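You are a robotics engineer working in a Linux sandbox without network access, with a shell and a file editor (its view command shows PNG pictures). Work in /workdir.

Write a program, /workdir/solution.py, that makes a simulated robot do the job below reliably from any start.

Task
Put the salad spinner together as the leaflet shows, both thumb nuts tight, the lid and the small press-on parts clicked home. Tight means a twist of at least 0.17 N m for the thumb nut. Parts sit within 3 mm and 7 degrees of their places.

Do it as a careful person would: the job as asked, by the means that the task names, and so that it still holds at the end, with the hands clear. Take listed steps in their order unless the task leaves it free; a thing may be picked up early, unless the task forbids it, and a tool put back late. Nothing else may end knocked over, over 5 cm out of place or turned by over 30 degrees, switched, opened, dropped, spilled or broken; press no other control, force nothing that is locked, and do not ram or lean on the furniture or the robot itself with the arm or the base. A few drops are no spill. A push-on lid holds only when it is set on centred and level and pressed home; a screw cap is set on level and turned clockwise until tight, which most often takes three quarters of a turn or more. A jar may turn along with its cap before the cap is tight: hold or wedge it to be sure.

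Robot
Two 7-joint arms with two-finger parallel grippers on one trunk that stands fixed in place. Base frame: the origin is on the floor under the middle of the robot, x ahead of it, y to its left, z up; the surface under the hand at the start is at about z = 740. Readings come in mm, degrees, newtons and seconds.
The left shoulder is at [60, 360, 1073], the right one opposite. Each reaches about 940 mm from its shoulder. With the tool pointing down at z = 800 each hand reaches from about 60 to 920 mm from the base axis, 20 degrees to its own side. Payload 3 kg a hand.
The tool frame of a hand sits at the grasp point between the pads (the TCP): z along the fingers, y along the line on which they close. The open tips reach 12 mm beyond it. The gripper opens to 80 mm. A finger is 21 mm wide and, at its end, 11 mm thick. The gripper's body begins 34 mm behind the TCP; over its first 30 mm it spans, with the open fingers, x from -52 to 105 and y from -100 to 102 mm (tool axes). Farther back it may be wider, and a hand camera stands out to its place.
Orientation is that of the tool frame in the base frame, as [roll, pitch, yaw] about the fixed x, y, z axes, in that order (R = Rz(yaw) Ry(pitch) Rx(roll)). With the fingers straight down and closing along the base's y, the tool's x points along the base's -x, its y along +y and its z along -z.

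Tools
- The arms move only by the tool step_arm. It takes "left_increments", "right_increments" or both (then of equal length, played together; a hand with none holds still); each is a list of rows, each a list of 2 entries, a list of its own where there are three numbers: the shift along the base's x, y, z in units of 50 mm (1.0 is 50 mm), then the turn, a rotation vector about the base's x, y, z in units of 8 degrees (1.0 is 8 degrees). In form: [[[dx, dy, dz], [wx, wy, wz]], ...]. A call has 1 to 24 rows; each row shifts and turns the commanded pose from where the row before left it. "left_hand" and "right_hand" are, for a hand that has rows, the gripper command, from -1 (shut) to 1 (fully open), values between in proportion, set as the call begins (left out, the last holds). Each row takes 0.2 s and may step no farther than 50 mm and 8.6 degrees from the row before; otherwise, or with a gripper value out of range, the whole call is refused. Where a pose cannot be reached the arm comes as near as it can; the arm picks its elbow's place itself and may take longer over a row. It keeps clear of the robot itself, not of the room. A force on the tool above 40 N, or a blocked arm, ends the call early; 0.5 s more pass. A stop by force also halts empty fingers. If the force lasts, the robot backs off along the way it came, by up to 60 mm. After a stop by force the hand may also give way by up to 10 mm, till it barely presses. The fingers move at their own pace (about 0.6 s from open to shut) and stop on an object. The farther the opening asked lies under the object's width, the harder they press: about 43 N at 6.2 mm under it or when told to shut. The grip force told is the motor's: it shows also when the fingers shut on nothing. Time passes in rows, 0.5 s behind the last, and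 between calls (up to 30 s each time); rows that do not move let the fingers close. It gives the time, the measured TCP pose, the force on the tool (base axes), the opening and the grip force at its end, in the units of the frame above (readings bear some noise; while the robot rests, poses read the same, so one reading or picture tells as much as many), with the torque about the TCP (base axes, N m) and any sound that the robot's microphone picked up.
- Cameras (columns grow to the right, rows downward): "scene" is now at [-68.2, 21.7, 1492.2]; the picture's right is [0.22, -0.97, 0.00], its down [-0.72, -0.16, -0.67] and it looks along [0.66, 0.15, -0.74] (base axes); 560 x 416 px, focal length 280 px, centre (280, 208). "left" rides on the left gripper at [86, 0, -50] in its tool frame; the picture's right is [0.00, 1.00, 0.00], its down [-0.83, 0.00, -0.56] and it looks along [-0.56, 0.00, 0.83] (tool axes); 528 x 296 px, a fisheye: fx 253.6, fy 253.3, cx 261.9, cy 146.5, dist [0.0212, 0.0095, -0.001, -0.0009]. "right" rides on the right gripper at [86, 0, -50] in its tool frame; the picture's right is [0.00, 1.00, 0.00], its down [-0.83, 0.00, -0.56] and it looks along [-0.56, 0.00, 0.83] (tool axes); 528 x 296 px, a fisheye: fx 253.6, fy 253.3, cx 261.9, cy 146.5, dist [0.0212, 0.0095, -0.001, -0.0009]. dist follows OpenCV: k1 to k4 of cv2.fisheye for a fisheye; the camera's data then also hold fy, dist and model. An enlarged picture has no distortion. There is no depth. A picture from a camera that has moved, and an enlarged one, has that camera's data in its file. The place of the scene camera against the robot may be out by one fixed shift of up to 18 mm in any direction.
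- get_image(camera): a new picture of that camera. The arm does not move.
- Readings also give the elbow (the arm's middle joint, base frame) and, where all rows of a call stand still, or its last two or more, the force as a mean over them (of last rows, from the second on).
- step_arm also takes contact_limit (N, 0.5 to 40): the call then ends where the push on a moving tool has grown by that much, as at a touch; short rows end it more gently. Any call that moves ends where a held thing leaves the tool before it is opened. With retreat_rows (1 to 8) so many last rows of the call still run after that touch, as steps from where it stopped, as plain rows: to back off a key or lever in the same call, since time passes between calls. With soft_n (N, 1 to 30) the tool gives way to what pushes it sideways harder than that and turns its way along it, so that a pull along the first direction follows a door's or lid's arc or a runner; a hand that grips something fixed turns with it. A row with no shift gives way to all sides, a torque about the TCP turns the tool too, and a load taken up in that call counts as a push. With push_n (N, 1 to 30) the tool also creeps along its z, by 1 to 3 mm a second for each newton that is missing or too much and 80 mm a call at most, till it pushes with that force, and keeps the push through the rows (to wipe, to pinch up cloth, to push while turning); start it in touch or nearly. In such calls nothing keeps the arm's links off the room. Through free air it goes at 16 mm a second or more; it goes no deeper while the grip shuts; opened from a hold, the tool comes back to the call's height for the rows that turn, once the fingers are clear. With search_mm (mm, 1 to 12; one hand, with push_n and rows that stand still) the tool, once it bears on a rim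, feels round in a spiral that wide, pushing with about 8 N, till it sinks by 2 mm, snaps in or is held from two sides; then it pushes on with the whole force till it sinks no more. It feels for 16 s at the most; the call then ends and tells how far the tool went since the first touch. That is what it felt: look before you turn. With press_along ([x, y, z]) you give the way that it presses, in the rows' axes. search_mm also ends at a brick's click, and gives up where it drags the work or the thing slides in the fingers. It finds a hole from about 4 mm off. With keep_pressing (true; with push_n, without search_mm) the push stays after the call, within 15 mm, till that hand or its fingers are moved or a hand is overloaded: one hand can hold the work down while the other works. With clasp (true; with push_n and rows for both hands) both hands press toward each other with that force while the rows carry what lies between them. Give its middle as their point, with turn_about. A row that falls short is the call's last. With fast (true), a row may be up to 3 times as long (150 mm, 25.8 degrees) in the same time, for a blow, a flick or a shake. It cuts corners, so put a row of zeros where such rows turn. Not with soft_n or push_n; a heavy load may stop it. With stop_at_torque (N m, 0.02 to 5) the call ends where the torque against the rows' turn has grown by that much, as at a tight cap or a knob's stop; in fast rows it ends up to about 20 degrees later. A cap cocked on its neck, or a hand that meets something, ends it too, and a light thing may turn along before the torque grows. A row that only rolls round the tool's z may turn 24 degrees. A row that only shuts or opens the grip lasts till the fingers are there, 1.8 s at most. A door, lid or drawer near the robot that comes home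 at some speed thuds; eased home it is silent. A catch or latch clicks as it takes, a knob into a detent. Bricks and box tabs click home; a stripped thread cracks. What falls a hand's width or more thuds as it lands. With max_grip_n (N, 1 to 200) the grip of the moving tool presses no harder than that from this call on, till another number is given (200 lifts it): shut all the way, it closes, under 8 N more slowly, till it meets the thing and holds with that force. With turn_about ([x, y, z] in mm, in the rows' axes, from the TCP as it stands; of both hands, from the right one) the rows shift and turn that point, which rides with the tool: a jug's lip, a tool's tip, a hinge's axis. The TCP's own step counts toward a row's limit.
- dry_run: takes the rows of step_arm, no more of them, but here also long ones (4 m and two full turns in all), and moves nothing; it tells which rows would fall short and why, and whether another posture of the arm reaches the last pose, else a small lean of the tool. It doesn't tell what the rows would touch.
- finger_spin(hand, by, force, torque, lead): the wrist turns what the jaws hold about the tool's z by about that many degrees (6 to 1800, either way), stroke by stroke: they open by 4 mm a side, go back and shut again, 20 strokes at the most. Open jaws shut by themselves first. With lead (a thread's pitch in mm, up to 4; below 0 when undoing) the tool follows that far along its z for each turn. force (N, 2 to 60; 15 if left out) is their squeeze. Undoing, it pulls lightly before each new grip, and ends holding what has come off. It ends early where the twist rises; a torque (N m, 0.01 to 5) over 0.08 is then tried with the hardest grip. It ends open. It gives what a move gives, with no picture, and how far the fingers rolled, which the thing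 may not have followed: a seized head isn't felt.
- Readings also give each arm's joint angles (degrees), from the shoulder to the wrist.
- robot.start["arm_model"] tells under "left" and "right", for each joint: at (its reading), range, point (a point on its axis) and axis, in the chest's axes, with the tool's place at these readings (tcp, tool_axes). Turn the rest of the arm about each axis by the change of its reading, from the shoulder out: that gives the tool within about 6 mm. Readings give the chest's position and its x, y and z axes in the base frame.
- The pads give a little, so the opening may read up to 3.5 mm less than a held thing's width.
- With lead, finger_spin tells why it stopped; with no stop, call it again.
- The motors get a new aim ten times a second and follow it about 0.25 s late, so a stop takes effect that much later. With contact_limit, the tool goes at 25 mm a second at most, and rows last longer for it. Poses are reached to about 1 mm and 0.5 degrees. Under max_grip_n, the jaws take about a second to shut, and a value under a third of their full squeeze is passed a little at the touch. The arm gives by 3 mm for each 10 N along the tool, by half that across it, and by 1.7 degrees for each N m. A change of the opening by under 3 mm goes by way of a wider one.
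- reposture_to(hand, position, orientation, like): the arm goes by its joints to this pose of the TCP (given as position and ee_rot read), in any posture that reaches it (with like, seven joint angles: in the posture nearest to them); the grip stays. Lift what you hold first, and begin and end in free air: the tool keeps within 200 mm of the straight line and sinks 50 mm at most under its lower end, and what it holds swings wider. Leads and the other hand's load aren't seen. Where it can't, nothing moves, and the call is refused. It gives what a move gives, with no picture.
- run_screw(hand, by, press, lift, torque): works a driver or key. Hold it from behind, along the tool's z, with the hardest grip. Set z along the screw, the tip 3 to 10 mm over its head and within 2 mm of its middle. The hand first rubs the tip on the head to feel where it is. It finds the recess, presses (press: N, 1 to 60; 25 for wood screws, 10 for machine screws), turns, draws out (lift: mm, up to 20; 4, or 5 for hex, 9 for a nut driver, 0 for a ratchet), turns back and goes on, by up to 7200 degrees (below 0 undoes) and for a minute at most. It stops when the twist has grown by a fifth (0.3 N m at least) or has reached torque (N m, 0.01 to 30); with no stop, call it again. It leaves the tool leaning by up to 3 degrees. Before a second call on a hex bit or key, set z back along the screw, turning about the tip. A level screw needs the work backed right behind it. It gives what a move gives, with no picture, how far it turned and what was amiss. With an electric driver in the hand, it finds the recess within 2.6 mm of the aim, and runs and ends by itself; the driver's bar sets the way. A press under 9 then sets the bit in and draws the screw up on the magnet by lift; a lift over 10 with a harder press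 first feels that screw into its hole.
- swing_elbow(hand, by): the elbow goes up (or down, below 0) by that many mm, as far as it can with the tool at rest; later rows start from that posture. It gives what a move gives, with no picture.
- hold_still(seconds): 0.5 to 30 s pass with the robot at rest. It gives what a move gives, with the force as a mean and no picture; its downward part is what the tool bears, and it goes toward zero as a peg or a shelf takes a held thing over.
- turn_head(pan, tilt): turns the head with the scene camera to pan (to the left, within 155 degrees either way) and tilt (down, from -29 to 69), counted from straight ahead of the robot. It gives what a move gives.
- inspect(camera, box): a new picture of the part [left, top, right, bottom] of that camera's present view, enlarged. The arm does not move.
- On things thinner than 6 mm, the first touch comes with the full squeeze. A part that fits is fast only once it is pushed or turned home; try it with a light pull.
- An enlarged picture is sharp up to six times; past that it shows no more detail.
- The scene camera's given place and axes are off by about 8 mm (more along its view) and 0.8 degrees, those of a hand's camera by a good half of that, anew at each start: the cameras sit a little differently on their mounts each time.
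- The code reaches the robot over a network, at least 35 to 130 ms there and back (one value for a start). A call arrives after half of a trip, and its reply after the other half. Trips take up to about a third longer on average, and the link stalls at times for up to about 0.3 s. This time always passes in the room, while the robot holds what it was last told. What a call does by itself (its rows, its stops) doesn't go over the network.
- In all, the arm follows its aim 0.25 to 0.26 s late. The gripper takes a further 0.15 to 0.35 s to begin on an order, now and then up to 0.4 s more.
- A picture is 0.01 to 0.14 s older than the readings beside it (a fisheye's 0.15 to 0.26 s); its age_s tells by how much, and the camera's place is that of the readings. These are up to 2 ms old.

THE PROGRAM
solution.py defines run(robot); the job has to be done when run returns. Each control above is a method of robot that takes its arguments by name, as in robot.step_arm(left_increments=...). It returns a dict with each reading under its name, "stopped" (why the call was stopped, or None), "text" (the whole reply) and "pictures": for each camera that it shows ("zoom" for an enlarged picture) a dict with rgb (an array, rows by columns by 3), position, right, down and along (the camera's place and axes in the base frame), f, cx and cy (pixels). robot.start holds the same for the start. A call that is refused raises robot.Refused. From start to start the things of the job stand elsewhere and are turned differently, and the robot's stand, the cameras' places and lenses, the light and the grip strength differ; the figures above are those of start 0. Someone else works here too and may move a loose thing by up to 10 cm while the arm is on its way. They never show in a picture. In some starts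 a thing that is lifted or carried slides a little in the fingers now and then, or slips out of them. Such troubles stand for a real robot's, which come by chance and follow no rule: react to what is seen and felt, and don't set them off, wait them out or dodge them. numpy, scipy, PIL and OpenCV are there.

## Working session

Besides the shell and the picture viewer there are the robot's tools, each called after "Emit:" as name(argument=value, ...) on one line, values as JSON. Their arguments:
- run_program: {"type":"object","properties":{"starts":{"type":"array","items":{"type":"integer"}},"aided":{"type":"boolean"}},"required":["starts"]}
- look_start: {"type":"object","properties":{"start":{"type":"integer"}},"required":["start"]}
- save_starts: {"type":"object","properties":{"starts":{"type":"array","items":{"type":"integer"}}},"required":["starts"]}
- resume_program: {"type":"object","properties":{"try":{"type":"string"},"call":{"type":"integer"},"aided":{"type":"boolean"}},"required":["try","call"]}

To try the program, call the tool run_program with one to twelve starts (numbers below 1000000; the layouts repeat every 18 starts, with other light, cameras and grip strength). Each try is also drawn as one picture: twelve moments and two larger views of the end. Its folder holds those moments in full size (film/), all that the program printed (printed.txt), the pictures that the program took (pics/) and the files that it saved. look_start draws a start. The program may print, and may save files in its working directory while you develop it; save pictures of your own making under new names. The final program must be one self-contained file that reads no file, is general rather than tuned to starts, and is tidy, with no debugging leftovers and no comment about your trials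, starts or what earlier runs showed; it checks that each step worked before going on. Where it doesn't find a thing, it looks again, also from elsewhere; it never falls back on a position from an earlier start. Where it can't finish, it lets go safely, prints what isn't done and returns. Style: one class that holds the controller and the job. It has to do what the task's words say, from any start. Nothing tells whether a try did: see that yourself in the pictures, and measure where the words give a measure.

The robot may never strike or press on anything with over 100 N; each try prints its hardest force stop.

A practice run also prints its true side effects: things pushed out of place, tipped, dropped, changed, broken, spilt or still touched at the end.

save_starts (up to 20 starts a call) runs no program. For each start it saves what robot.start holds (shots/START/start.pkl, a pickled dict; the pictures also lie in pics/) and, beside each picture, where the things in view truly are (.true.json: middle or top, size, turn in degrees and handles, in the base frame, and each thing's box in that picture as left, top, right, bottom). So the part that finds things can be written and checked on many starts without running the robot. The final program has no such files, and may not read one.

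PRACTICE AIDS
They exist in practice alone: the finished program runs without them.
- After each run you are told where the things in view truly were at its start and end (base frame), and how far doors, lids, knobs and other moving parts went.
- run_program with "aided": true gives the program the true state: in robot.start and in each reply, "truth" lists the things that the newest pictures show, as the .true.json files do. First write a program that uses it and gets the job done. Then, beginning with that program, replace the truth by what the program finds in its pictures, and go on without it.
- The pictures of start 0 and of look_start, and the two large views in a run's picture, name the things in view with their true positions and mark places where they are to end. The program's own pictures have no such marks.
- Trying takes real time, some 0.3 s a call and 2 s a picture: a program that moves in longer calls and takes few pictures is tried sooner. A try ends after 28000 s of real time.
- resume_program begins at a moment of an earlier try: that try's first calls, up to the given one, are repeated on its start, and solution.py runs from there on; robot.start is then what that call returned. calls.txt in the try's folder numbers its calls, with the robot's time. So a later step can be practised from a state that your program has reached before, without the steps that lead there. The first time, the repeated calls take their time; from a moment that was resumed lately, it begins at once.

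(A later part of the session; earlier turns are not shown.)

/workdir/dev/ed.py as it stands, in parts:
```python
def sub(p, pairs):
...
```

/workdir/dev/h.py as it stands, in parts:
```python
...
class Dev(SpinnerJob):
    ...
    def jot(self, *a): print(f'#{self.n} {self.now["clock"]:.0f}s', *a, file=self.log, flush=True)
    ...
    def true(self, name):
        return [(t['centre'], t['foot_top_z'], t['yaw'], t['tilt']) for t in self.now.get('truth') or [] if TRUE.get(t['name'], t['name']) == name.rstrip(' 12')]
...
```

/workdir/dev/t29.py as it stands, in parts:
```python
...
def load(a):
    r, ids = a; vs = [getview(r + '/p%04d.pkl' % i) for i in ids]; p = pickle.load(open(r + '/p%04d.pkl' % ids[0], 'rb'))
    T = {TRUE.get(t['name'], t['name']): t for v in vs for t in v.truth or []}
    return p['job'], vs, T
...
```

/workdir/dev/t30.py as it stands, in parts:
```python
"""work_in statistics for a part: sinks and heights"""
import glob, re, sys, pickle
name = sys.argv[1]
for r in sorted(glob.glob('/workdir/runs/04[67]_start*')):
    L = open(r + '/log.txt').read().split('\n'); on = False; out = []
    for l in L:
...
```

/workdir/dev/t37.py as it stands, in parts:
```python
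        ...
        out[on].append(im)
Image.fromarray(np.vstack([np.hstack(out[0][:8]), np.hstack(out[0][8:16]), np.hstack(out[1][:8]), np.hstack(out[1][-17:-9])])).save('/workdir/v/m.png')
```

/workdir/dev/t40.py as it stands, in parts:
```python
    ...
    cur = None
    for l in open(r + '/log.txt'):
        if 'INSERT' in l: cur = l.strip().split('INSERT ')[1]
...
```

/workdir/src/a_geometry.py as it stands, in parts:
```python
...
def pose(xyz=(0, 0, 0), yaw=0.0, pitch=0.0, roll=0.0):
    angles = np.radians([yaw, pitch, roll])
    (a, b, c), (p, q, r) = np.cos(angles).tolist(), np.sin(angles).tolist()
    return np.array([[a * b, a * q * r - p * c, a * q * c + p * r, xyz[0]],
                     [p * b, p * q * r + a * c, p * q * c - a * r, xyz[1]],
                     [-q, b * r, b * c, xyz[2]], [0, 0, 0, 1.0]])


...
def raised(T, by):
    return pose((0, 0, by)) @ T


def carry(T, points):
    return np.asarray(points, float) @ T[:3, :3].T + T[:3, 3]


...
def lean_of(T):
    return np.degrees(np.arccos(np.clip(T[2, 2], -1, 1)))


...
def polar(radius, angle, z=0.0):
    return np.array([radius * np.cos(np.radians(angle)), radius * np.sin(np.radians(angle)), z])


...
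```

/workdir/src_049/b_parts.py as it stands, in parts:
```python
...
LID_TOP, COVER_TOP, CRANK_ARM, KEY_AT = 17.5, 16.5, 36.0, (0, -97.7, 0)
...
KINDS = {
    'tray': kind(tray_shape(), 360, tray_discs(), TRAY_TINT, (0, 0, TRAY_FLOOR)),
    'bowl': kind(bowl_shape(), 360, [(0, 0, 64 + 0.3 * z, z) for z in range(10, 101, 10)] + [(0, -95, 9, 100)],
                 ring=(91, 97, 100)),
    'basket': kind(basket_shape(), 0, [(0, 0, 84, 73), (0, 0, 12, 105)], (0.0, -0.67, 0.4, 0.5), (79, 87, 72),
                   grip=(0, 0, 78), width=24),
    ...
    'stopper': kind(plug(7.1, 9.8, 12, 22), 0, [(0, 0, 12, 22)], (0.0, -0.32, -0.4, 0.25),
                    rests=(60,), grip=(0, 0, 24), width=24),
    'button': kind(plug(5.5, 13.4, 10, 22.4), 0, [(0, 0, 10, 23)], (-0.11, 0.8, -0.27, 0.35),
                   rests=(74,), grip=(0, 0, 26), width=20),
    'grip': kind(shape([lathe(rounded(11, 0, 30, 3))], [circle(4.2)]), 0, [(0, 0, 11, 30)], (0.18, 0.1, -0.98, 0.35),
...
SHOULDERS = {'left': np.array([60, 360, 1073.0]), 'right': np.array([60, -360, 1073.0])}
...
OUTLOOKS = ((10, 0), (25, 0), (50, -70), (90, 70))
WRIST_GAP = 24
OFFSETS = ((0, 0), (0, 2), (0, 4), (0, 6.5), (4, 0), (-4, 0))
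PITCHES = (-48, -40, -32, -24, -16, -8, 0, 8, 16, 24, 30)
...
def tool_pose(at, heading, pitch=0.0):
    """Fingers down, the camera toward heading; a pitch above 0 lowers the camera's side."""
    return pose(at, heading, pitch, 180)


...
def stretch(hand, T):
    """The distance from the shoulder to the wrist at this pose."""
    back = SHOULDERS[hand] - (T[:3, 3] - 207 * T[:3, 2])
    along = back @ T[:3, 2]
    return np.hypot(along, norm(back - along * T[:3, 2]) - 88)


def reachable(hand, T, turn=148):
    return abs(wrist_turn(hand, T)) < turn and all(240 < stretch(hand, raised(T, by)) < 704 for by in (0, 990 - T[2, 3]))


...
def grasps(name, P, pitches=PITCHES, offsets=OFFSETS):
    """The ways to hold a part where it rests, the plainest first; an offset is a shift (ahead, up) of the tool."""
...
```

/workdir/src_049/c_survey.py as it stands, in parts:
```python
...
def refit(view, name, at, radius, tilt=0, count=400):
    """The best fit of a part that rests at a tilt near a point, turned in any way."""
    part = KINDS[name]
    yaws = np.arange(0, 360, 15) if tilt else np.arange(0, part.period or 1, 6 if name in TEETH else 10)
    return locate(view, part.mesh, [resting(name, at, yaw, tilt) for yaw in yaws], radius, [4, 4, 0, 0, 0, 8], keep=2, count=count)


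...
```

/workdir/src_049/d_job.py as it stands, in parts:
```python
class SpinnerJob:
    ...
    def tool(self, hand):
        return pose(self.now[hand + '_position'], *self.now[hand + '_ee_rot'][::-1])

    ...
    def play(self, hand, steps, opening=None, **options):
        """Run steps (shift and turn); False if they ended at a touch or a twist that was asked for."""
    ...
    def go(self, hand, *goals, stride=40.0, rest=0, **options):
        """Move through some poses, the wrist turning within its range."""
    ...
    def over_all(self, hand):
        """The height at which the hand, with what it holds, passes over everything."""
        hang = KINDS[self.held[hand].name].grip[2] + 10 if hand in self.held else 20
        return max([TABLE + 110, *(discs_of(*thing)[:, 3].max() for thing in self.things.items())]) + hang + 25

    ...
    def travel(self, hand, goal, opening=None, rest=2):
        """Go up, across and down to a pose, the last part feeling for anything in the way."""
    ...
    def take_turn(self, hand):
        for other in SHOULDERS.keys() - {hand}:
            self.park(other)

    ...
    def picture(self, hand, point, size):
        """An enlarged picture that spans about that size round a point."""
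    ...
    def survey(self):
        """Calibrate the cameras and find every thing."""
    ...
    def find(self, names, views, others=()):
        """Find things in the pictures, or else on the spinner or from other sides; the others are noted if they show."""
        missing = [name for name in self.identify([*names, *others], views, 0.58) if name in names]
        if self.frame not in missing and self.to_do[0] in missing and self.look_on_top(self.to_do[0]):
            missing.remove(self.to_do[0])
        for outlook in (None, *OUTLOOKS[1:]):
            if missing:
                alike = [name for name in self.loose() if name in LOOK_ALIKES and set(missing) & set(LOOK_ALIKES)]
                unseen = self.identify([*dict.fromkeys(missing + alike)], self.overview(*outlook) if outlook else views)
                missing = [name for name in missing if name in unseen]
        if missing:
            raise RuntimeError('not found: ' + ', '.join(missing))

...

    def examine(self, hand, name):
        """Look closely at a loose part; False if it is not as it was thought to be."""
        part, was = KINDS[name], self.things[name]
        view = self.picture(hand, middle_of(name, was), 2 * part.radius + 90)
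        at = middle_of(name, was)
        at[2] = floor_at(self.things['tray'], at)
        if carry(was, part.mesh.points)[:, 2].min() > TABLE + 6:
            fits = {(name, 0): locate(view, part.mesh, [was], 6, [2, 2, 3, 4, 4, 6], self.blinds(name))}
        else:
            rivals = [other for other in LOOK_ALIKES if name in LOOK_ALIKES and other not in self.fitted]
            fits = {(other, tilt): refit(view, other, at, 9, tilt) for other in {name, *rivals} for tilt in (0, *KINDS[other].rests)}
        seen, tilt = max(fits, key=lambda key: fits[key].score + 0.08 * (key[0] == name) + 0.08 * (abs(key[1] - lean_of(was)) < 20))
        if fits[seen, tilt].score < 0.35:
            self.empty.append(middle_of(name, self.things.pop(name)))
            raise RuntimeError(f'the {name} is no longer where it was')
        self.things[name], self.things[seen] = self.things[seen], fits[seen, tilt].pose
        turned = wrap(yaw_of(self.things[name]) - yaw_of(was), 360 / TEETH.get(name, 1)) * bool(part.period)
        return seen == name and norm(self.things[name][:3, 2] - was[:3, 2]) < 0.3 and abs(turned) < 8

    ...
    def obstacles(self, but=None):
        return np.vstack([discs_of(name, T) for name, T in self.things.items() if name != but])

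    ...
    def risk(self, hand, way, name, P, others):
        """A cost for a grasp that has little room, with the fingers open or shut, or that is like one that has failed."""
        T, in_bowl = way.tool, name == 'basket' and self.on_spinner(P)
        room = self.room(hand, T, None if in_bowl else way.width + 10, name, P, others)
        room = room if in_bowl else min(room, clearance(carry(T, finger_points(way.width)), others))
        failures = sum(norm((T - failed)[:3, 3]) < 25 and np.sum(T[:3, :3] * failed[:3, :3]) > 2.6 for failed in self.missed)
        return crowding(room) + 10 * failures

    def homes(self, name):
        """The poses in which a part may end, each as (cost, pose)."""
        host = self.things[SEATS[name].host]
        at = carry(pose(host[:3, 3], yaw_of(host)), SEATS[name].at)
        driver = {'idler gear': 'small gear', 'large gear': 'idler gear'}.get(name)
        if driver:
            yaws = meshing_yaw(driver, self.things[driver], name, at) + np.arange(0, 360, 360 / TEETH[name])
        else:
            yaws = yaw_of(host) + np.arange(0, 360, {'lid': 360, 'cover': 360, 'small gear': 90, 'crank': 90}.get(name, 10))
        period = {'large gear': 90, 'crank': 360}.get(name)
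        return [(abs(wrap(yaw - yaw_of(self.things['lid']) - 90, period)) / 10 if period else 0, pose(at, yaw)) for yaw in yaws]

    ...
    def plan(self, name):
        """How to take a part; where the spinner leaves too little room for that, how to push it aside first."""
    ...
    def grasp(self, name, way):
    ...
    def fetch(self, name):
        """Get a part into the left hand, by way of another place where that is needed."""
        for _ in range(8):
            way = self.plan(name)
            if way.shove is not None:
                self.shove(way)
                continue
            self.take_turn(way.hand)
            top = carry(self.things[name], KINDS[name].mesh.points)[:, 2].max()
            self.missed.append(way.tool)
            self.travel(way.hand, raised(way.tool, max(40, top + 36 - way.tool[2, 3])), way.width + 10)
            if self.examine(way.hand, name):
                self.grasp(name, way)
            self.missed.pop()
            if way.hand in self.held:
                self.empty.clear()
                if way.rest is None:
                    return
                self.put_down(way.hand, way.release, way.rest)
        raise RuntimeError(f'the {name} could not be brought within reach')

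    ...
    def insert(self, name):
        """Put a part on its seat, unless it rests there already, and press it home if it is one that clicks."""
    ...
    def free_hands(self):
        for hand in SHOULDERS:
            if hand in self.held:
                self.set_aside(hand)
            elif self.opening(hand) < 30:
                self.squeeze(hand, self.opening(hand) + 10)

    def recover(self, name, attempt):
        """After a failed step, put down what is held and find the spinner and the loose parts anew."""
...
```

```bash
cd /workdir && grep -n "inspect" runs/049_start76/calls.txt | awk '{print $1, $2}' | tr '\n' ' ' | cut -c1-3000; echo; ls runs/049_start76/pics | grep png | sed -n '60,130p' | tr '\n' ' '; cat runs/049_start76/pics/0*_zoom.json | head -c 600
```

```text
4:4 10.6 6:6 13.4 8:8 16.0 10:10 18.7 13:13 26.7 15:15 29.4 17:17 32.0 19:19 34.7 24:24 39.9 26:26 42.7 29:29 50.6 31:31 54.0 33:33 57.5 35:35 60.9 43:43 79.1 45:45 82.4 47:47 86.0 49:49 89.5 54:54 124.0 63:63 140.3 71:71 147.7 75:75 154.2 85:85 167.8 92:92 179.0 97:97 185.8 103:103 198.4 112:112 212.5 123:123 232.0 129:129 239.6 135:135 250.5 144:144 266.6 149:149 273.6 158:158 288.4 175:175 327.4 184:184 341.6 189:189 347.5 194:194 357.1 203:203 369.6 208:208 378.3 213:213 389.3 224:224 408.5 233:233 421.0 237:237 436.0 256:256 472.2 267:267 494.0 292:292 524.1 301:301 539.8 311:311 556.7 319:319 571.2 328:328 587.3 337:337 603.1 345:345 617.7 353:353 632.4 361:361 639.8 372:372 661.6 382:382 677.8 391:391 688.8 399:399 700.3 407:407 709.6 415:415 720.4 423:423 731.1 432:432 742.2 441:441 753.5 449:449 764.2 458:458 775.8 467:467 787.7 475:475 798.7 483:483 809.3 492:492 821.4 500:500 832.4 509:509 843.9 517:517 854.9 526:526 866.5 534:534 877.2 544:544 887.6 553:553 901.6 564:564 918.1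 572:572 931.5 577:577 938.0 581:581 948.1 601:601 989.2 605:605 1002.0 607:607 1004.7 609:609 1007.2 611:611 1010.0 614:614 1018.5 616:616 1021.2 618:618 1023.8 620:620 1026.5 622:622 1029.0 624:624 1031.7 626:626 1044.9 630:630 1073.6 635:635 1084.6 641:641 1103.0 647:647 1119.2 653:653 1137.8 659:659 1154.5 665:665 1171.6 671:671 1188.0 675:675 1201.2 677:677 1203.9 679:679 1206.5 681:681 1209.2 684:684 1218.5 686:686 1221.2 688:688 1223.9 690:690 1226.6 695:695 1231.9 697:697 1234.6 699:699 1245.7 705:705 1275.0 728:728 1319.8 735:735 1339.2 739:739 1348.9 741:741 1351.6 743:743 1354.2 748:748 1359.6 754:754 1370.3 756:756 1373.0 758:758 1375.7 760:760 1378.4 762:762 1381.0 764:764 1383.7 766:766 1394.8 769:769 1418.3 771:771 1421.1 773:773 1423.8 778:778 1429.2 784:784 1439.2 786:786 1441.9 788:788 1444.5 790:790 1447.2 792:792 1449.7 794:794 1452.4 797:797 1463.3 799:799 1466.0 801:801 1468.5 806:806 1474.0 815:815 1486.1 818:818 1490.0 820:820 1492.7 822:822 1495.4 824:824 1498.0 826:826 1500.7 829:829 1510.8 831:831 1513.2 833:833 1516.0 835:835 1518.8 844:844 1530.4 846:846 1533.2 848:848 1535.9 850:850 1538.6 852:852 1541.2 854:854 1543.7 857:857 1553.9 859:859 1556.6 861:861 1559.1 863:863 1561.8 872:872 1574.7 876:876 1579.7 878:878 1582.2 880:880 1585.0 882:882 1587.5 884:884 1590.2 886:886 1603.0 889:889 1624.2 891:891 1627.0 893:893 1629.7 895:895 1632.4 901:901 1642.4 903:903 1645.1 905:905 1647.6 907:907 1650.4 909:909 1652.9 911:911 1655.6 914:914 1666.5 916:916 1669.3 918:918 1672.0 920:920 1674.7 929:929 1687.6 934:934 1693.3 936:936 1696.0 938:938 1698.7 940:940 1701.3 942:942 1704.0 945:945 1716.3 947:947 1718.7 952:952 1724.3 957:957 1729.8 966:966 1741.6 968:968 1744.4 970:970 1746.9 972:972 1749.7 974:974 1752.2 976:976 1755.2 982:982 1768.0 984:984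 1770.8 989:989 1776.2 992:992 1780.1 1001:1001 1793.9 1003:1003 1796.6 1005:1005 1799.3 1007:1007 1802.1 1009:1009 1804.6 1011:1011 1807.3 1016:1016 1820.1 1019:1019 1840.5 1021:1021 1843.2 10

1111_zoom.png 1113_zoom.png 1115_zoom.png 111_zoom.png 1124_zoom.png 1127_zoom.png 1129_zoom.png 1131_zoom.png 1133_zoom.png 1135_zoom.png 1139_zoom.png 1141_zoom.png 1143_zoom.png 1145_zoom.png 1154_zoom.png 1156_zoom.png 1158_zoom.png 1160_zoom.png 1162_zoom.png 1164_zoom.png 1167_zoom.png 1169_zoom.png 116_zoom.png 1171_zoom.png 1173_zoom.png 1182_zoom.png 1186_zoom.png 1188_zoom.png 1190_zoom.png 1192_zoom.png 1194_zoom.png 1196_zoom.png 1200_zoom.png 1202_zoom.png 1204_zoom.png 1209_zoom.png 1215_zoom.png 1217_zoom.png 1219_zoom.png 1221_zoom.png 1223_zoom.png 1225_zoom.png 1228_zoom.png 1230_zoom.png 1232_zoom.png 1237_zoom.png 123_zoom.png 1246_zoom.png 1249_zoom.png 1251_zoom.png 1253_zoom.png 1255_zoom.png 1257_zoom.png 1260_zoom.png 1262_zoom.png 1264_zoom.png 1266_zoom.png 1276_zoom.png 1278_zoom.png 1280_zoom.png 1282_zoom.png 1284_zoom.png 1286_zoom.png 1292_zoom.png 1294_zoom.png 1296_zoom.png 1298_zoom.png 1307_zoom.png 1311_zoom.png 1313_zoom.png 1315_zoom.png {"position": [565.1, -71.0, 1063.9], "right": [0.3525, -0.9358, 0.003], "down": [-0.9213, -0.3464, 0.1767], "along": [-0.1643, -0.065, -0.9842], "f": 355.4, "cx": 272.6, "cy": 262.6, "age_s": 0.25}{"position": [818.1, -79.0, 1066.6], "right": [0.2002, -0.9798, -0.0042], "down": [-0.9634, -0.1976, 0.1811], "along": [-0.1783, -0.0322, -0.9834], "f": 357.3, "cx": 265.8, "cy": 262.6, "age_s": 0.252}{"position": [812.7, -335.8, 1063.8], "right": [-0.1328, -0.9911, -0.0031], "down": [-0.9768, 0.1304, 0.1699], "along": [-0.168, 0.0256, -0.9855], "f": 358.0, "cx": 263.6, "cy": 262.6, "age_s": 0.234}{"
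```

```bash
cd /workdir && cat > dev/pm.py <<'EOF'
"""montage of a clean run's pictures: pm.py 049_start76 size cols id[:x,y,z,span] ..."""
import sys, json, cv2, numpy as np
run, size, cols = sys.argv[1], int(sys.argv[2]), int(sys.argv[3]); out = []
for a in sys.argv[4:]:
    n, *at = a.split(':'); f = f'/workdir/runs/{run}/pics/%03d_zoom' % int(n)
    im = cv2.imread(f + '.png'); c = json.load(open(f + '.json'))
    if at:
        *p, span = map(float, at[0].split(',')); d = np.array(p) - c['position']; z = d @ c['along']
        u, v, h = c['cx'] + c['f'] * (d @ c['right']) / z, c['cy'] + c['f'] * (d @ c['down']) / z, c['f'] * span / 2 / z
        im = cv2.warpAffine(im, np.array([[1, 0, h - u], [0, 1, h - v]]) * size / 2 / h, (size, size), flags=cv2.INTER_CUBIC)
    im = cv2.resize(im, (size, size)); cv2.putText(im, n, (3, 14), 0, 0.5, (0, 255, 255), 1); out.append(im)
out += [np.zeros_like(out[0])] * (-len(out) % cols)
cv2.imwrite('/workdir/v/m.png', np.vstack([np.hstack(out[i:i + cols]) for i in range(0, len(out), cols)]))
EOF
python dev/pm.py 049_start76 300 5 572 577 581 601 630 635 641 647 653 659 665 671 705 728 735; awk '$1>=570 && $1<=740' runs/049_start76/calls.txt | awk '{printf "%s:%s:%s ", $1,$2,substr($4,1,2)}'
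```

```text
570:928.8:st 571:931.4:st 572:931.5:in 573:932.9:st 574:934.6:st 575:936.1:st 576:937.9:st 577:938.0:in 578:941.9:st 579:946.0:st 580:948.0:st 581:948.1:in 582:950.4:st 583:952.6:st 584:953.6:st 585:954.8:st 586:956.7:st 587:961.3:st 588:962.5:st 589:967.0:st 590:968.5:st 591:969.9:st 592:971.1:st 593:972.3:st 594:976.5:st 595:981.5:st 596:982.4:sw 597:983.3:sw 598:984.2:sw 599:985.4:st 600:989.1:st 601:989.2:in 602:991.9:st 603:996.9:st 604:1001.9:st 605:1002.0:in 606:1004.6:st 607:1004.7:in 608:1007.1:st 609:1007.2:in 610:1009.9:st 611:1010.0:in 612:1013.4:st 613:1018.4:st 614:1018.5:in 615:1021.1:st 616:1021.2:in 617:1023.7:st 618:1023.8:in 619:1026.4:st 620:1026.5:in 621:1028.9:st 622:1029.0:in 623:1031.6:st 624:1031.7:in 625:1044.8:st 626:1044.9:in 627:1068.0:st 628:1069.0:st 629:1073.5:st 630:1073.6:in 631:1075.9:st 632:1079.0:st 633:1080.0:st 634:1084.5:st 635:1084.6:in 636:1088.0:st 637:1092.6:st 638:1097.2:st 639:1098.2:st 640:1102.9:st 641:1103.0:in 642:1105.2:st 643:1109.4:st 644:1113.6:st 645:1114.6:st 646:1119.1:st 647:1119.2:in 648:1121.9:st 649:1126.5:st 650:1131.3:st 651:1133.0:st 652:1137.7:st 653:1137.8:in 654:1140.1:st 655:1144.5:st 656:1148.7:st 657:1149.8:st 658:1154.3:st 659:1154.5:in 660:1157.1:st 661:1161.7:st 662:1165.7:st 663:1166.7:st 664:1171.5:st 665:1171.6:in 666:1173.8:st 667:1178.1:st 668:1182.3:st 669:1183.3:st 670:1188.0:st 671:1188.0:in 672:1190.2:st 673:1195.5:st 674:1201.1:st 675:1201.2:in 676:1203.8:st 677:1203.9:in 678:1206.3:st 679:1206.5:in 680:1209.1:st 681:1209.2:in 682:1212.6:st 683:1218.3:st 684:1218.5:in 685:1221.1:st 686:1221.2:in 687:1223.8:st 688:1223.9:in 689:1226.5:st 690:1226.6:in 691:1229.0:st 692:1229.9:sw 693:1230.9:sw 694:1231.8:sw 695:1231.9:in 696:1234.5:st 697:1234.6:in 698:1245.6:st 699:1245.7:in 700:1263.6:st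 701:1268.0:st 702:1269.2:sw 703:1270.3:st 704:1274.9:st 705:1275.0:in 706:1277.2:st 707:1279.6:st 708:1280.6:st 709:1281.8:st 710:1283.0:st 711:1288.2:st 712:1289.1:sw 713:1290.0:sw 714:1290.9:sw 715:1292.1:st 716:1296.6:st 717:1298.2:st 718:1299.7:st 719:1301.4:st 720:1302.7:st 721:1307.0:st 722:1307.9:sw 723:1308.8:sw 724:1309.8:sw 725:1314.8:st 726:1315.9:st 727:1319.7:st 728:1319.8:in 729:1322.2:st 730:1327.2:st 731:1332.1:st 732:1333.2:sw 733:1334.6:st 734:1339.1:st 735:1339.2:in 736:1341.4:st 737:1347.0:st 738:1348.8:st 739:1348.9:in 740:1351.5:st [ WARN:0@0.012] global loadsave.cpp:275 findDecoder imread_('/workdir/runs/049_start76/pics/572_zoom.png'): can't open/read file: check file path/integrity
Traceback (most recent call last):
  File "/workdir/dev/pm.py", line 6, in <module>
    im = cv2.imread(f + '.png'); c = json.load(open(f + '.json'))
                                               ~~~~^^^^^^^^^^^^^
FileNotFoundError: [Errno 2] No such file or directory: '/workdir/runs/049_start76/pics/572_zoom.json'
```

View /workdir/v/m.png

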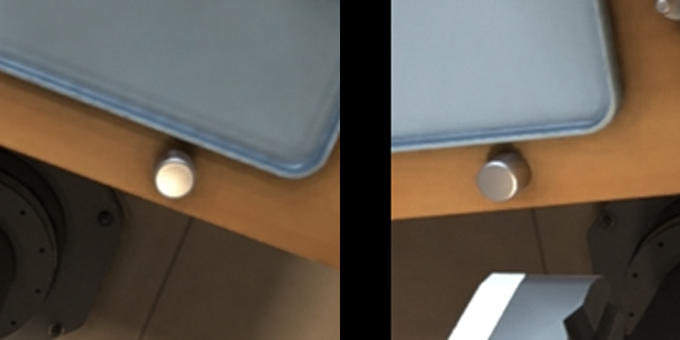

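```bash
cd /workdir && ls runs/049_start76/pics | grep zoom.png | sed 's/_zoom.png//' | sort -n > /tmp/a; grep inspect runs/049_start76/calls.txt | awk '{print $1}' > /tmp/b; paste /tmp/a /tmp/b | awk '$2>=570 && $2<=740' | tr '\t\n' ': '; python - <<'EOF'
p='/workdir/dev/pm.py'; s=open(p).read()
s=s.replace("for a in sys.argv[4:]:", """import glob
pics = sorted(int(f.split('/')[-1].split('_')[0]) for f in glob.glob(f'/workdir/runs/{run}/pics/*_zoom.png'))
number = dict(zip([int(l.split()[0]) for l in open(f'/workdir/runs/{run}/calls.txt') if 'inspect' in l], pics))
for a in sys.argv[4:]:""").replace("% int(n)", "% number[int(n)]")
open(p,'w').write(s)
EOF
python dev/pm.py 049_start76 300 5 572 577 581 601 630 635 641 647 653 659 665 671 705 728 735
```

```text
620:572 625:577 629:581 650:601 654:605 656:607 658:609 660:611 664:614 666:616 668:618 670:620 672:622 674:624 676:626 681:630 686:635 692:641 698:647 705:653 711:659 717:665 724:671 728:675 730:677 732:679 734:681 737:684 739:686 741:688 743:690 748:695 750:697 752:699 759:705 782:728 790:735 794:739 
```

View /workdir/v/m.png

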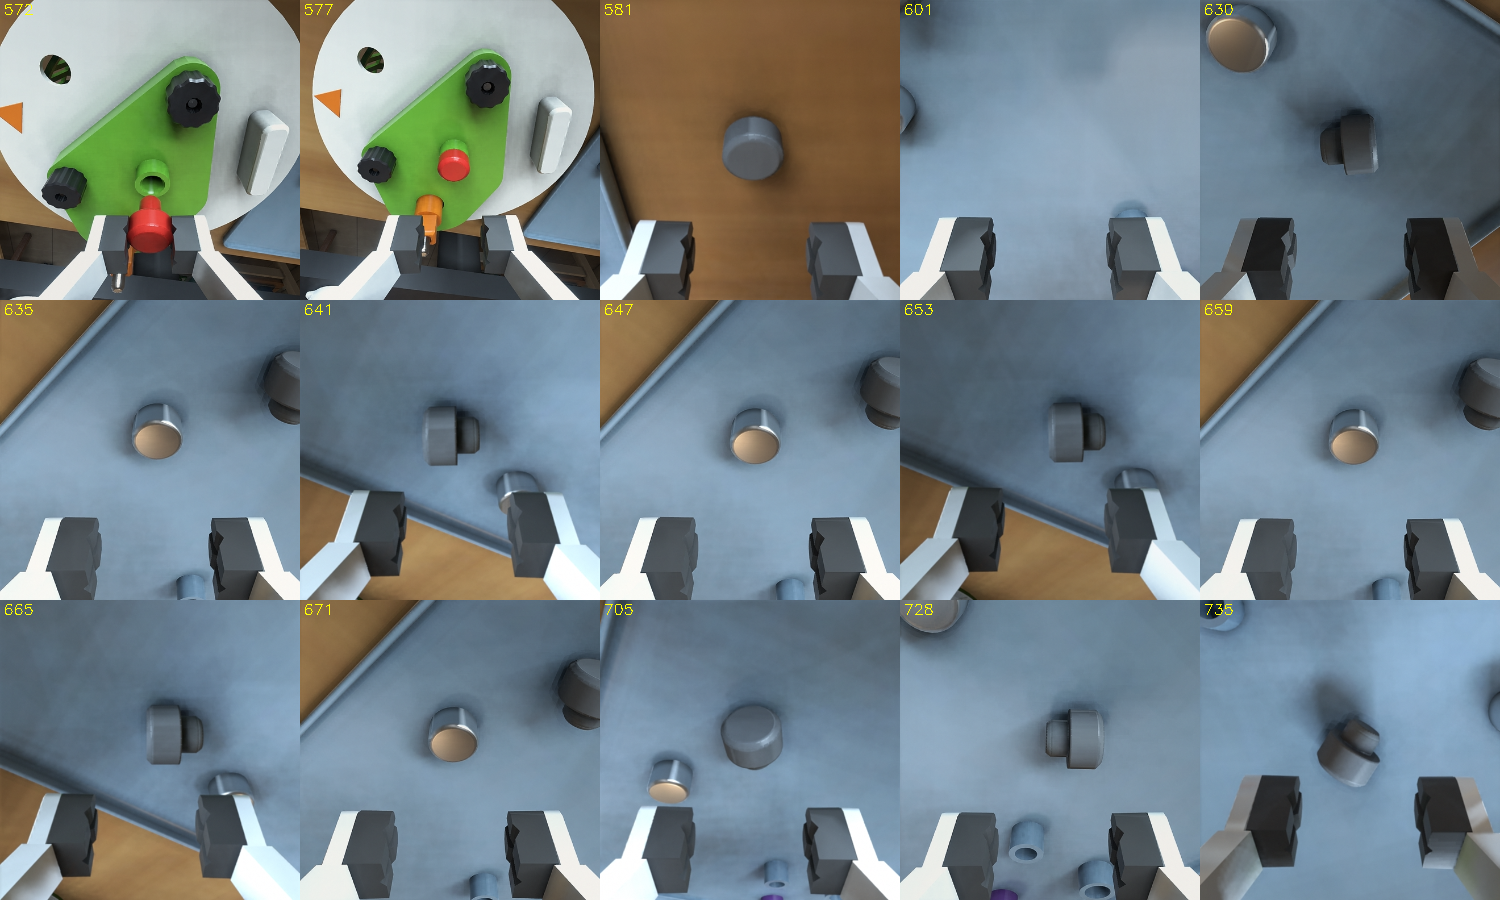

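```bash
cd /workdir && for r in runs/04[3-8]_start*; do grep -H "FAILED" $r/log.txt 2>/dev/null | grep -v "not found" | sed "s#runs/##; s#/log.txt##; s/_start/_/" | cut -c1-170; done | grep -vE "^048" | head -70; echo; grep -h "PLAN stopper" runs/04[3-8]_start*/log.txt | grep -c " right "; grep -h "PLAN button" runs/04[3-8]_start*/log.txt | grep -c " right "
```

```text
043_1:#171 331s FAILED idler gear the idler gear was not gripped [([632.0, 44.0, 749.0], [744.0, 754.0], -173.0, 0)]
043_1:#201 402s FAILED idler gear the fingers met something on their way to the idler gear [([632.0, 44.0, 749.0], [744.0, 754.0], -173.0, 0)]
043_1:#241 490s FAILED idler gear the idler gear slipped out of the fingers [([633.0, 52.0, 761.0], [742.0, 781.0], -168.0, 90)]
043_14:#367 709s FAILED nut 2 the spinner is no longer where it was [([589.0, 248.0, 892.0], [885.0, 899.0], -157.0, 0), ([616.0, 598.0, 868.0], [861.0, 875.0], 111.0, 0)
043_14:#504 977s FAILED button the spinner is no longer where it was [([672.0, 585.0, 896.0], [885.0, 908.0], 141.0, 0)]
043_14:#595 1140s FAILED crank the crank slipped out of the fingers [([517.0, -345.0, 753.0], [740.0, 767.0], 97.0, 0)]
043_14:#763 1418s FAILED grip the grip does not sit at home [([743.0, 598.0, 750.0], [740.0, 761.0], 119.0, 90)]
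043_14:#766 1421s FAILED grip the grip is no longer where it was [([743.0, 598.0, 750.0], [740.0, 761.0], 119.0, 90)]
043_14:#903 1660s FAILED grip the grip does not sit at home [([666.0, 472.0, 872.0], [857.0, 887.0], 101.0, 90)]
043_3:#63 137s FAILED bush the bush is no longer where it was [([694.0, -119.0, 752.0], [744.0, 760.0], 13.0, 0)]
043_3:#398 711s FAILED nut 1 the nut 1 is no longer where it was [([610.0, -422.0, 747.0], [740.0, 754.0], 42.0, 0), ([462.0, -172.0, 747.0], [740.0, 754.0], 77.0, 0)]
043_3:#593 1078s FAILED nut 2 the spinner is no longer where it was [([508.0, 80.0, 868.0], [861.0, 875.0], 59.0, 0), ([637.0, 131.0, 891.0], [884.0, 898.0], -41.0, 0)]
043_3:#772 1407s FAILED button the spinner is no longer where it was [([546.0, 118.0, 895.0], [884.0, 907.0], -66.0, 0)]
043_5:#225 360s FAILED small gear the small gear does not go home [([754.0, 302.0, 859.0], [853.0, 864.0], 151.0, 1)]
043_5:#492 826s FAILED nut 2 something is in the way of the left hand [([682.0, 271.0, 868.0], [861.0, 875.0], -24.0, 0), ([759.0, 153.0, 747.0], [740.0, 754.0], -135.0, 
043_5:#650 1112s FAILED button the spinner is no longer where it was [([728.0, 358.0, 896.0], [884.0, 908.0], -153.0, 1)]
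046_19:#51 132s FAILED bush the bush is no longer where it was [([732.0, 10.0, 752.0], [744.0, 760.0], -177.0, 0)]
046_24:#155 286s FAILED small gear the left arm was stopped: stopped in row 1 (left hand): the force on the tool passed its limit at 43 N (the readings are from after the
046_24:#312 557s FAILED cover the cover does not sit at home [([587.0, 219.0, 866.0], [844.0, 888.0], -96.0, 6)]
046_24:#607 1061s FAILED button the spinner is no longer where it was [([573.0, 300.0, 895.0], [884.0, 907.0], -32.0, 1)]
046_27:#522 892s FAILED stopper the fingers met something on their way to the stopper [([703.0, 122.0, 751.0], [740.0, 762.0], 40.0, 0)]
046_28:#174 343s FAILED idler gear the idler gear slipped out of the fingers [([620.0, -57.0, 749.0], [744.0, 754.0], 77.0, 0)]
046_28:#285 546s FAILED cover the cover slipped out of the fingers [([666.0, -78.0, 763.0], [744.0, 782.0], -91.0, 4)]
046_28:#367 703s FAILED nut 1 the nut 1 is no longer where it was [([544.0, -72.0, 751.0], [744.0, 758.0], 120.0, 0), ([413.0, -118.0, 747.0], [740.0, 754.0], -129.0, 0)]
046_28:#507 968s FAILED nut 2 the nut 2 is no longer where it was [([648.0, 119.0, 868.0], [861.0, 875.0], -130.0, 0), ([413.0, -118.0, 747.0], [740.0, 754.0], -129.0, 0)
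046_28:#561 1092s FAILED nut 2 the nut 2 was not gripped [([648.0, 119.0, 868.0], [861.0, 875.0], -130.0, 0), ([413.0, -118.0, 747.0], [740.0, 754.0], -129.0, 0)]
046_28:#595 1177s FAILED nut 2 the nut 2 is no longer where it was [([648.0, 119.0, 868.0], [861.0, 875.0], -130.0, 0), ([413.0, -118.0, 747.0], [740.0, 754.0], -129.0, 0
046_31:#131 248s FAILED small gear the small gear is no longer where it was [([679.0, 16.0, 749.0], [744.0, 754.0], 86.0, 0)]
046_31:#193 375s FAILED small gear the small gear met something on its way [([577.0, 293.0, 870.0], [865.0, 875.0], 64.0, 0)]
046_33:#143 292s FAILED small gear the small gear is no longer where it was [([600.0, 30.0, 749.0], [744.0, 754.0], 154.0, 0)]
047_34:#118 226s FAILED lid the lid slipped out of the fingers [([493.0, 440.0, 778.0], [740.0, 817.0], -91.0, 0)]
047_35:#144 265s FAILED idler gear the idler gear is no longer where it was [([597.0, 83.0, 749.0], [744.0, 754.0], 54.0, 0)]
047_36:#135 246s FAILED small gear the small gear is no longer where it was [([595.0, -294.0, 745.0], [740.0, 750.0], -21.0, 0)]
047_36:#248 419s FAILED small gear the small gear does not go home [([564.0, 290.0, 859.0], [854.0, 864.0], -28.0, 0)]
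047_37:#237 442s FAILED cover the cover is no longer where it was [([767.0, -53.0, 758.0], [744.0, 771.0], -88.0, 0)]
047_37:#331 589s FAILED cover the cover does not go home [([711.0, 233.0, 891.0], [844.0, 938.0], -171.0, 24)]
047_37:#447 782s FAILED cover the cover does not go home [([729.0, 216.0, 881.0], [857.0, 905.0], -87.0, 6)]
047_39:#76 151s FAILED bush the bush slipped out of the fingers [([587.0, 151.0, 756.0], [748.0, 764.0], 43.0, 0)]
047_39:#159 298s FAILED bush the bush was not gripped [([587.0, 151.0, 756.0], [748.0, 764.0], 43.0, 0)]
047_39:#221 425s FAILED bush the bush is no longer where it was [([587.0, 151.0, 756.0], [748.0, 764.0], 43.0, 0)]
047_39:#286 554s FAILED bush the bush was not gripped [([587.0, 151.0, 756.0], [748.0, 764.0], 43.0, 0)]
047_39:#343 677s FAILED bush the bush was not gripped [([587.0, 151.0, 756.0], [748.0, 764.0], 43.0, 0)]
047_39:#417 827s FAILED bush the bush was not gripped [([596.0, 170.0, 756.0], [748.0, 764.0], 45.0, 0)]
047_39:#476 966s FAILED bush the bush is no longer where it was [([596.0, 170.0, 756.0], [748.0, 764.0], 45.0, 0)]
047_40:#250 432s FAILED nut 1 the nut 1 was not gripped [([616.0, 29.0, 747.0], [740.0, 754.0], -9.0, 0), ([677.0, -191.0, 751.0], [744.0, 758.0], 19.0, 0)]
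047_40:#366 613s FAILED nut 1 the spinner is no longer where it was [([616.0, 29.0, 747.0], [740.0, 754.0], -9.0, 0), ([685.0, 238.0, 891.0], [884.0, 899.0], 140.0, 0)]
047_40:#483 843s FAILED nut 1 the spinner is no longer where it was [([616.0, 29.0, 747.0], [740.0, 754.0], -9.0, 0), ([661.0, 218.0, 869.0], [862.0, 876.0], -22.0, 0)]
047_40:#521 909s FAILED nut 1 the nut 1 is not on its stud [([616.0, 29.0, 747.0], [740.0, 754.0], -9.0, 0), ([661.0, 218.0, 869.0], [862.0, 876.0], -22.0, 0)]
047_40:#570 1002s FAILED nut 1 something is in the way of the left hand [([616.0, 29.0, 747.0], [740.0, 754.0], -9.0, 0), ([674.0, 130.0, 915.0], [903.0, 926.0], 160.0, 3
047_40:#733 1330s FAILED nut 2 the nut 2 is no longer where it was [([712.0, 201.0, 868.0], [861.0, 875.0], 136.0, 0), ([720.0, 289.0, 869.0], [862.0, 876.0], -41.0, 0)]
047_42:#179 322s FAILED idler gear the idler gear is no longer where it was [([571.0, 28.0, 749.0], [744.0, 754.0], -88.0, 0)]
047_42:#649 1107s FAILED stopper the stopper does not go home [([526.0, 265.0, 856.0], [845.0, 867.0], -89.0, 0)]
047_44:#106 197s FAILED basket the basket slipped out of the fingers [([827.0, 595.0, 792.0], [740.0, 844.0], 155.0, 0)]
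047_46:#92 181s FAILED basket the basket is no longer where it was [([701.0, 516.0, 792.0], [740.0, 844.0], 172.0, 0)]
047_50:#65 151s FAILED bush the bush is no longer where it was [([752.0, 23.0, 748.0], [740.0, 756.0], -165.0, 0)]

0
0
```

```bash
cd /workdir && ls runs/049_start76/pics | grep -v zoom | grep png | tr '\n' ' '; grep inspect runs/049_start72/calls.txt | awk '$1>130 && $1<330 {printf "%s ", $1}'; echo; grep inspect runs/049_start72/calls.txt | awk '$1>680 {printf "%s ", $1}'
```

```text
000_left.png 000_right.png 000_scene.png 134 157 165 171 178 194 203 208 214 224 236 254 262 267 272 281 294 297 309 314 319 
681 687 689 694 699 704 707 712 717 734 736 738 740 746 748 750 752 757 759 766 788 790 792 794 803 806 808 810 812 814 818 827 832 
```

```bash
cd /workdir && python dev/pm.py 049_start72 250 6 194 203 208 214 224 236 254 262 267 272 281 294 297 309 314 319 707 712 717 766 818 827 832; grep -h "PLAN stopper" runs/04[3-8]_start*/log.txt | grep -c "right"; grep -h "PLAN stopper" runs/04[3-8]_start*/log.txt | head -2
```

```text
16
#562 1080s PLAN stopper [ 499.  -137.5  744.    -0.2    0.     0. ] cost 1.7 ('left', array([ 499. , -137.5,  770. ,   -0.2,    0. ,  180. ]), (0, 2), None)
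#705 1206s PLAN stopper [ 700.7 -210.7  740.    -0.1    0.     0. ] cost 0.0 ('right', array([ 700.7, -210.7,  764. ,   -0.1,    0. ,  180. ]), (0, 0), array([670., -80., 744.,   0.,   0.,   0.]))
```

View /workdir/v/m.png

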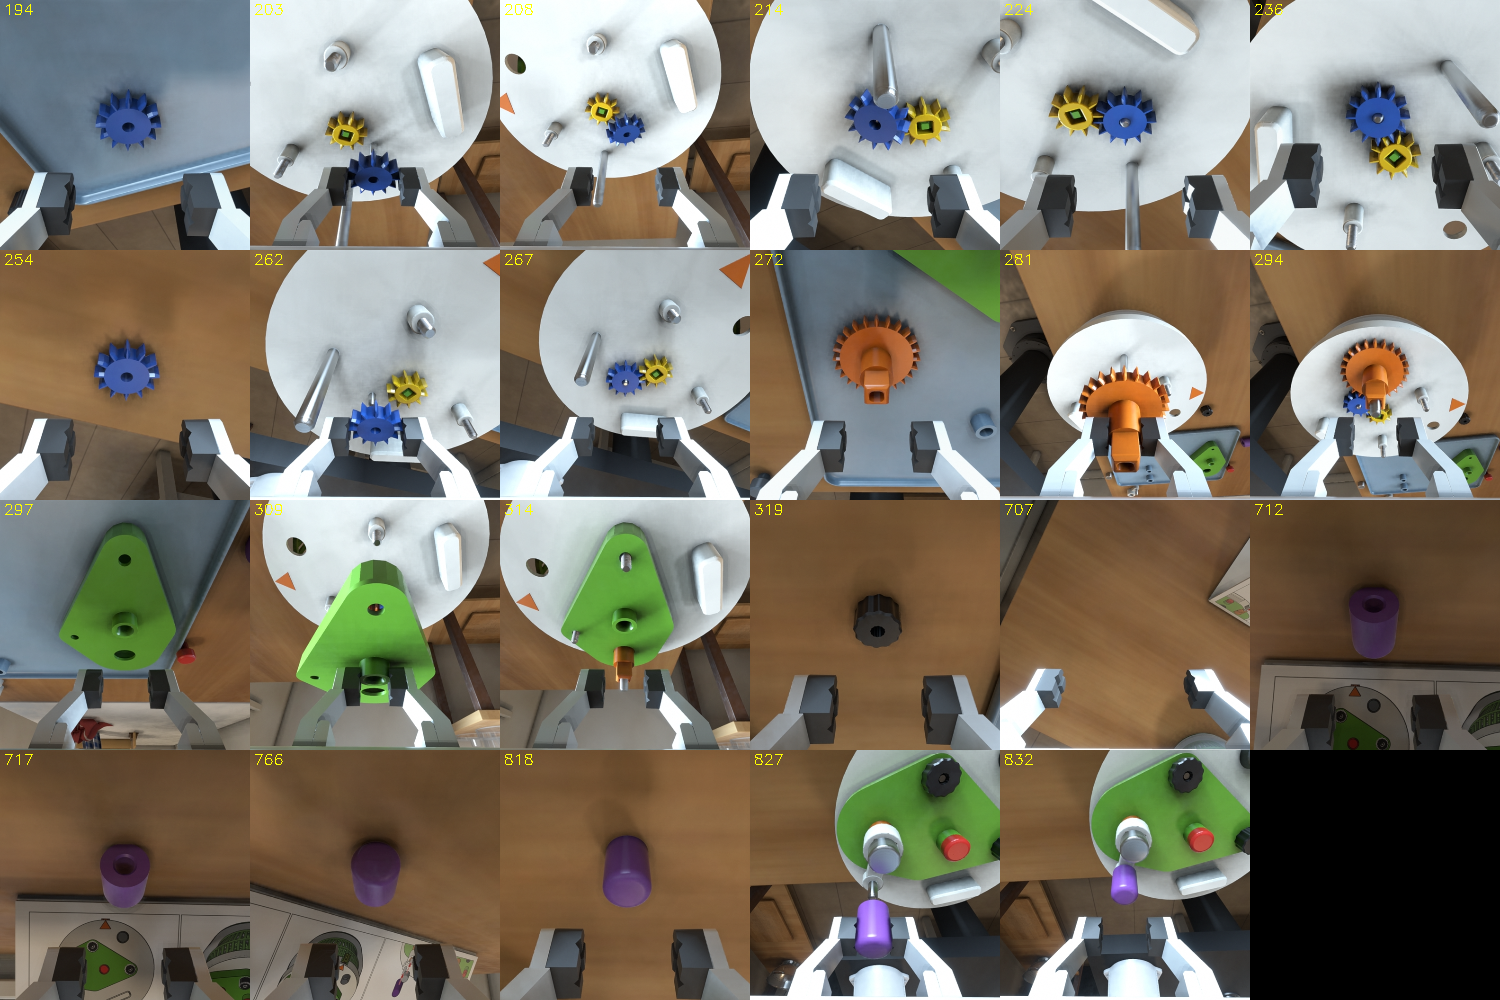

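```bash
cd /workdir && cat > /tmp/e2.py <<'EOF'
import sys; sys.path.insert(0, '/workdir/dev')
from ed import sub
sub('b_parts.py', [
("rests=(60,), grip=(0, 0, 24)", "rests=(60, 90, 180), grip=(0, 0, 24)"),
("rests=(74,), grip=(0, 0, 26)", "rests=(74, 90, 180), grip=(0, 0, 26)"),
])
sub('c_survey.py', [
("yaws = np.arange(0, 360, 15) if tilt else", "yaws = np.arange(0, 360, 15) if tilt % 180 else"),
])
sub('d_job.py', [
("""        if missing:
            raise RuntimeError('not found: '""", """        if missing:
            self.empty.clear()
            raise RuntimeError('not found: '"""),
("""    def examine(self, hand, name):
        \"\"\"Look closely at a loose part; False if it is not as it was thought to be.\"\"\"
""", """    def examine(self, hand, name, clearest):
        \"\"\"Look closely at a loose part; False if it is not as it was thought to be.

        It may be a look-alike, unless that one has been seen more clearly elsewhere; clearest keeps those scores.
        \"\"\"
"""),
("""        seen, tilt = max(fits, key=lambda key: fits[key].score + 0.08 * (key[0] == name) + 0.08 * (abs(key[1] - lean_of(was)) < 20))
""", """        seen, tilt = max((key for key in fits if key[0] == name or fits[key].score > clearest.get(key[0], 0)),
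                         key=lambda key: fits[key].score + 0.08 * (key[0] == name) + 0.08 * (abs(key[1] - lean_of(was)) < 20))
        clearest[seen] = fits[seen, tilt].score
"""),
("""        for _ in range(8):
            way = self.plan(name)""", """        clearest = {}
        for _ in range(10):
            way = self.plan(name)"""),
("if self.examine(way.hand, name):", "if self.examine(way.hand, name, clearest):"),
("""        period = {'large gear': 90, 'crank': 360}.get(name)
""", """        if name == 'crank':
            yaws = [yaw for yaw in yaws if stretch('left', tool_pose(at + polar(CRANK_ARM, yaw, 30), 0)) < REACH - 10] or yaws
        period = {'large gear': 90, 'crank': 360}.get(name)
"""),
])
sub('b_parts.py', [
("WRIST_GAP = 24\n", "REACH, WRIST_GAP = 704, 24\n"),
("stretch(hand, raised(T, by)) < 704", "stretch(hand, raised(T, by)) < REACH"),
])
EOF
python /tmp/e2.py && cat > dev/e12.py <<'EOF'
import random
class Scatter(Whole):
    """practice: the harness opens the fingers over the table, then each part has to be picked up upright again"""
    def tell(self, name): return [(np.round(c).astype(int).tolist(), round(t)) for c, _, y, t in self.true(name)]
    def assemble(self):
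        self.survey(); rnd = random.Random(str(self.now['left_position']) + str(self.things['bowl']))
        for name in ('bush', 'cap', 'grip', 'stopper', 'button', 'nut 1', 'crank', 'large gear', rnd.choice(['small gear', 'idler gear', 'cover'])):
            self.to_do.remove(name); self.to_do.insert(0, name); self.jot('INSERT', name); dropped = False
            for attempt in range(5):
                try:
                    if attempt: self.recover(name, attempt)
                    if not dropped:
                        ways = sorted((w.cost + self.risk(h, w, name, self.things[name], self.obstacles(name)), i, h, w) for i, w in enumerate(grasps(name, self.things[name], (0,))[:30]) for h in SHOULDERS if reachable(h, w.tool))
                        if not ways or ways[0][0] > 20: print(name, 'skipped'); break
                        _, _, h, w = ways[0]; self.take_turn(h); top = carry(self.things[name], KINDS[name].mesh.points)[:, 2].max()
                        self.travel(h, raised(w.tool, max(40, top + 36 - w.tool[2, 3])), w.width + 10)
                        self.examine(h, name, {}); w.hand = h; self.grasp(name, w)
                        spots = self.spots(h, name, self.held[h].origin); spot = rnd.choice(spots[:25])
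                        T = pose(np.r_[(spot - self.tool(h)[:3, 3])[:2], self.over_all(h) - self.tool(h)[2, 3]]) @ self.tool(h)
                        d = polar(15, rnd.uniform(0, 360)); self.travel(h, pose(-3 * d) @ T, rest=0)
                        held = self.held.pop(h); self.play(h, [np.r_[d, 0, 0, 0]] * 5, held.width + 12); dropped = True
                        self.picture(h, spot, 1000); print(f'\n#{self.n}', name, 'fell', (self.tell(name) or None), 'aim', spot[:2], end=' '); self.jot('DROP', name, self.true(name))
                        self.recover(name, 1)
                    self.fetch(name); self.go('left', raised(self.tool('left'), 50), rest=2); self.picture('left', self.tool('left')[:3, 3], 300)
                    print(f'#{self.n} held', [t for c, t in self.tell(name) if c[2] > 785], end=' '); self.free_hands(); break
                except RuntimeError as e:
                    print(f'#{self.n} {e};', end=' '); self.jot('FAILED', name, e, self.true(name))
                    if 'not found' in str(e): break
            with suppress(RuntimeError): self.free_hands()
            if name not in self.things: self.things[name] = pose((0, 900, 0))
Whole = Scatter
EOF
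python dev/build.py h.py e10.py e12.py
```

```text
(no output)
```

Emit:
run_program(starts=[78,80,83], aided=true)

```text
start 78: the program ran to its end; ended at 1821 s after 811 calls; force stops 0; side effects: none; picture: runs/050_start78/film.png
truly, at the start (base frame, mm): spinner bowl middle [595.0, 236.0, 790.0], turned -90.0 degrees; pivot bush middle [744.0, 162.0, 748.0], turned -112.0 degrees; spinner basket middle [815.0, 575.0, 792.0], turned -79.0 degrees; small gear middle [457.0, 255.0, 745.0], turned 37.0 degrees; idler gear middle [625.0, -15.0, 749.0], turned -90.0 degrees; large gear middle [615.0, -262.0, 764.0], turned 167.0 degrees; gear cover middle [745.0, -64.0, 758.0], turned -90.0 degrees; spinner crank middle [847.0, 61.0, 753.0], turned -127.0 degrees; spinner lid middle [585.0, 471.0, 778.0], turned -175.0 degrees; thumb nut middle [733.0, -176.0, 751.0], turned 92.0 degrees; thumb nut middle [606.0, 111.0, 747.0], turned -78.0 degrees; brake button middle [462.0, 29.0, 751.0], turned 52.0 degrees; drain stopper middle [521.0, -250.0, 751.0], turned -83.0 degrees; axle cap middle [516.0, -67.0, 750.0], turned 107.0 degrees; spinner grip middle [508.0, 91.0, 755.0], turned -82.0 degrees; gear tray middle [645.0, -64.0, 749.0], turned -90.0 degrees
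truly, at the end (base frame, mm): spinner bowl middle [595.0, 236.0, 790.0], turned -90.0 degrees; pivot bush middle [790.0, 359.0, 748.0], turned 9.0 degrees; spinner basket middle [815.0, 575.0, 792.0], turned -79.0 degrees; small gear middle [457.0, 255.0, 745.0], turned 37.0 degrees; idler gear middle [810.0, 279.0, 745.0], turned 54.0 degrees; large gear middle [589.0, -42.0, 768.0], turned 173.0 degrees; gear cover middle [745.0, -64.0, 758.0], turned -90.0 degrees; spinner crank middle [847.0, 61.0, 753.0], turned -127.0 degrees; spinner lid middle [585.0, 471.0, 778.0], turned -175.0 degrees; thumb nut middle [733.0, -176.0, 751.0], turned 92.0 degrees; thumb nut middle [606.0, 111.0, 747.0], turned -78.0 degrees; brake button middle [514.0, -121.0, 755.0], turned 52.0 degrees; drain stopper middle [649.0, -101.0, 755.0], turned -107.0 degrees; axle cap middle [547.0, -42.0, 750.0], turned 177.0 degrees; spinner grip middle [680.0, -31.0, 759.0], turned -83.0 degrees; red napkin middle [616.0, -597.0, 762.0]

#58 bush fell [([794, 379, 748], 0)] aim [810. 360.] #98 held [0] 
#119 cap fell [([501, -66, 750], 0)] aim [530. -80.] #157 held [0] 
#181 grip fell [([680, -31, 759], 0)] aim [670. -40.] #206 there is no room to take the grip; #234 there is no room to take the grip; #262 there is no room to take the grip; #303 there is no room to take the grip; #334 there is no room to take the grip; 
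#347 stopper fell [([539, 34, 755], 0)] aim [570.  20.] #389 held [0] 
#408 button fell [([514, -121, 755], 0)] aim [ 530. -140.] #441 there is no room to take the button; #469 there is no room to take the button; #501 there is no room to take the button; #523 there is no room to take the button; #545 there is no room to take the button; nut 1 skipped
crank skipped
#549 the large gear is no longer where it was; 
#584 large gear fell [([592, -40, 774], 11)] aim [610. -60.] #617 the large gear is no longer where it was; #723 #723 not found: large gear; #730 the fingers met something on their way to the idler gear; 
#767 idler gear fell [([651, -21, 749], 0)] aim [630.   0.] #801 held [0] Not done: idler gear, large gear, crank, nut 1, button, stopper, grip, cap, bush, basket, lid, small gear, cover, nut 2

start 80: the simulator could not run this start; take another

start 83: the simulator could not run this start; take another
```

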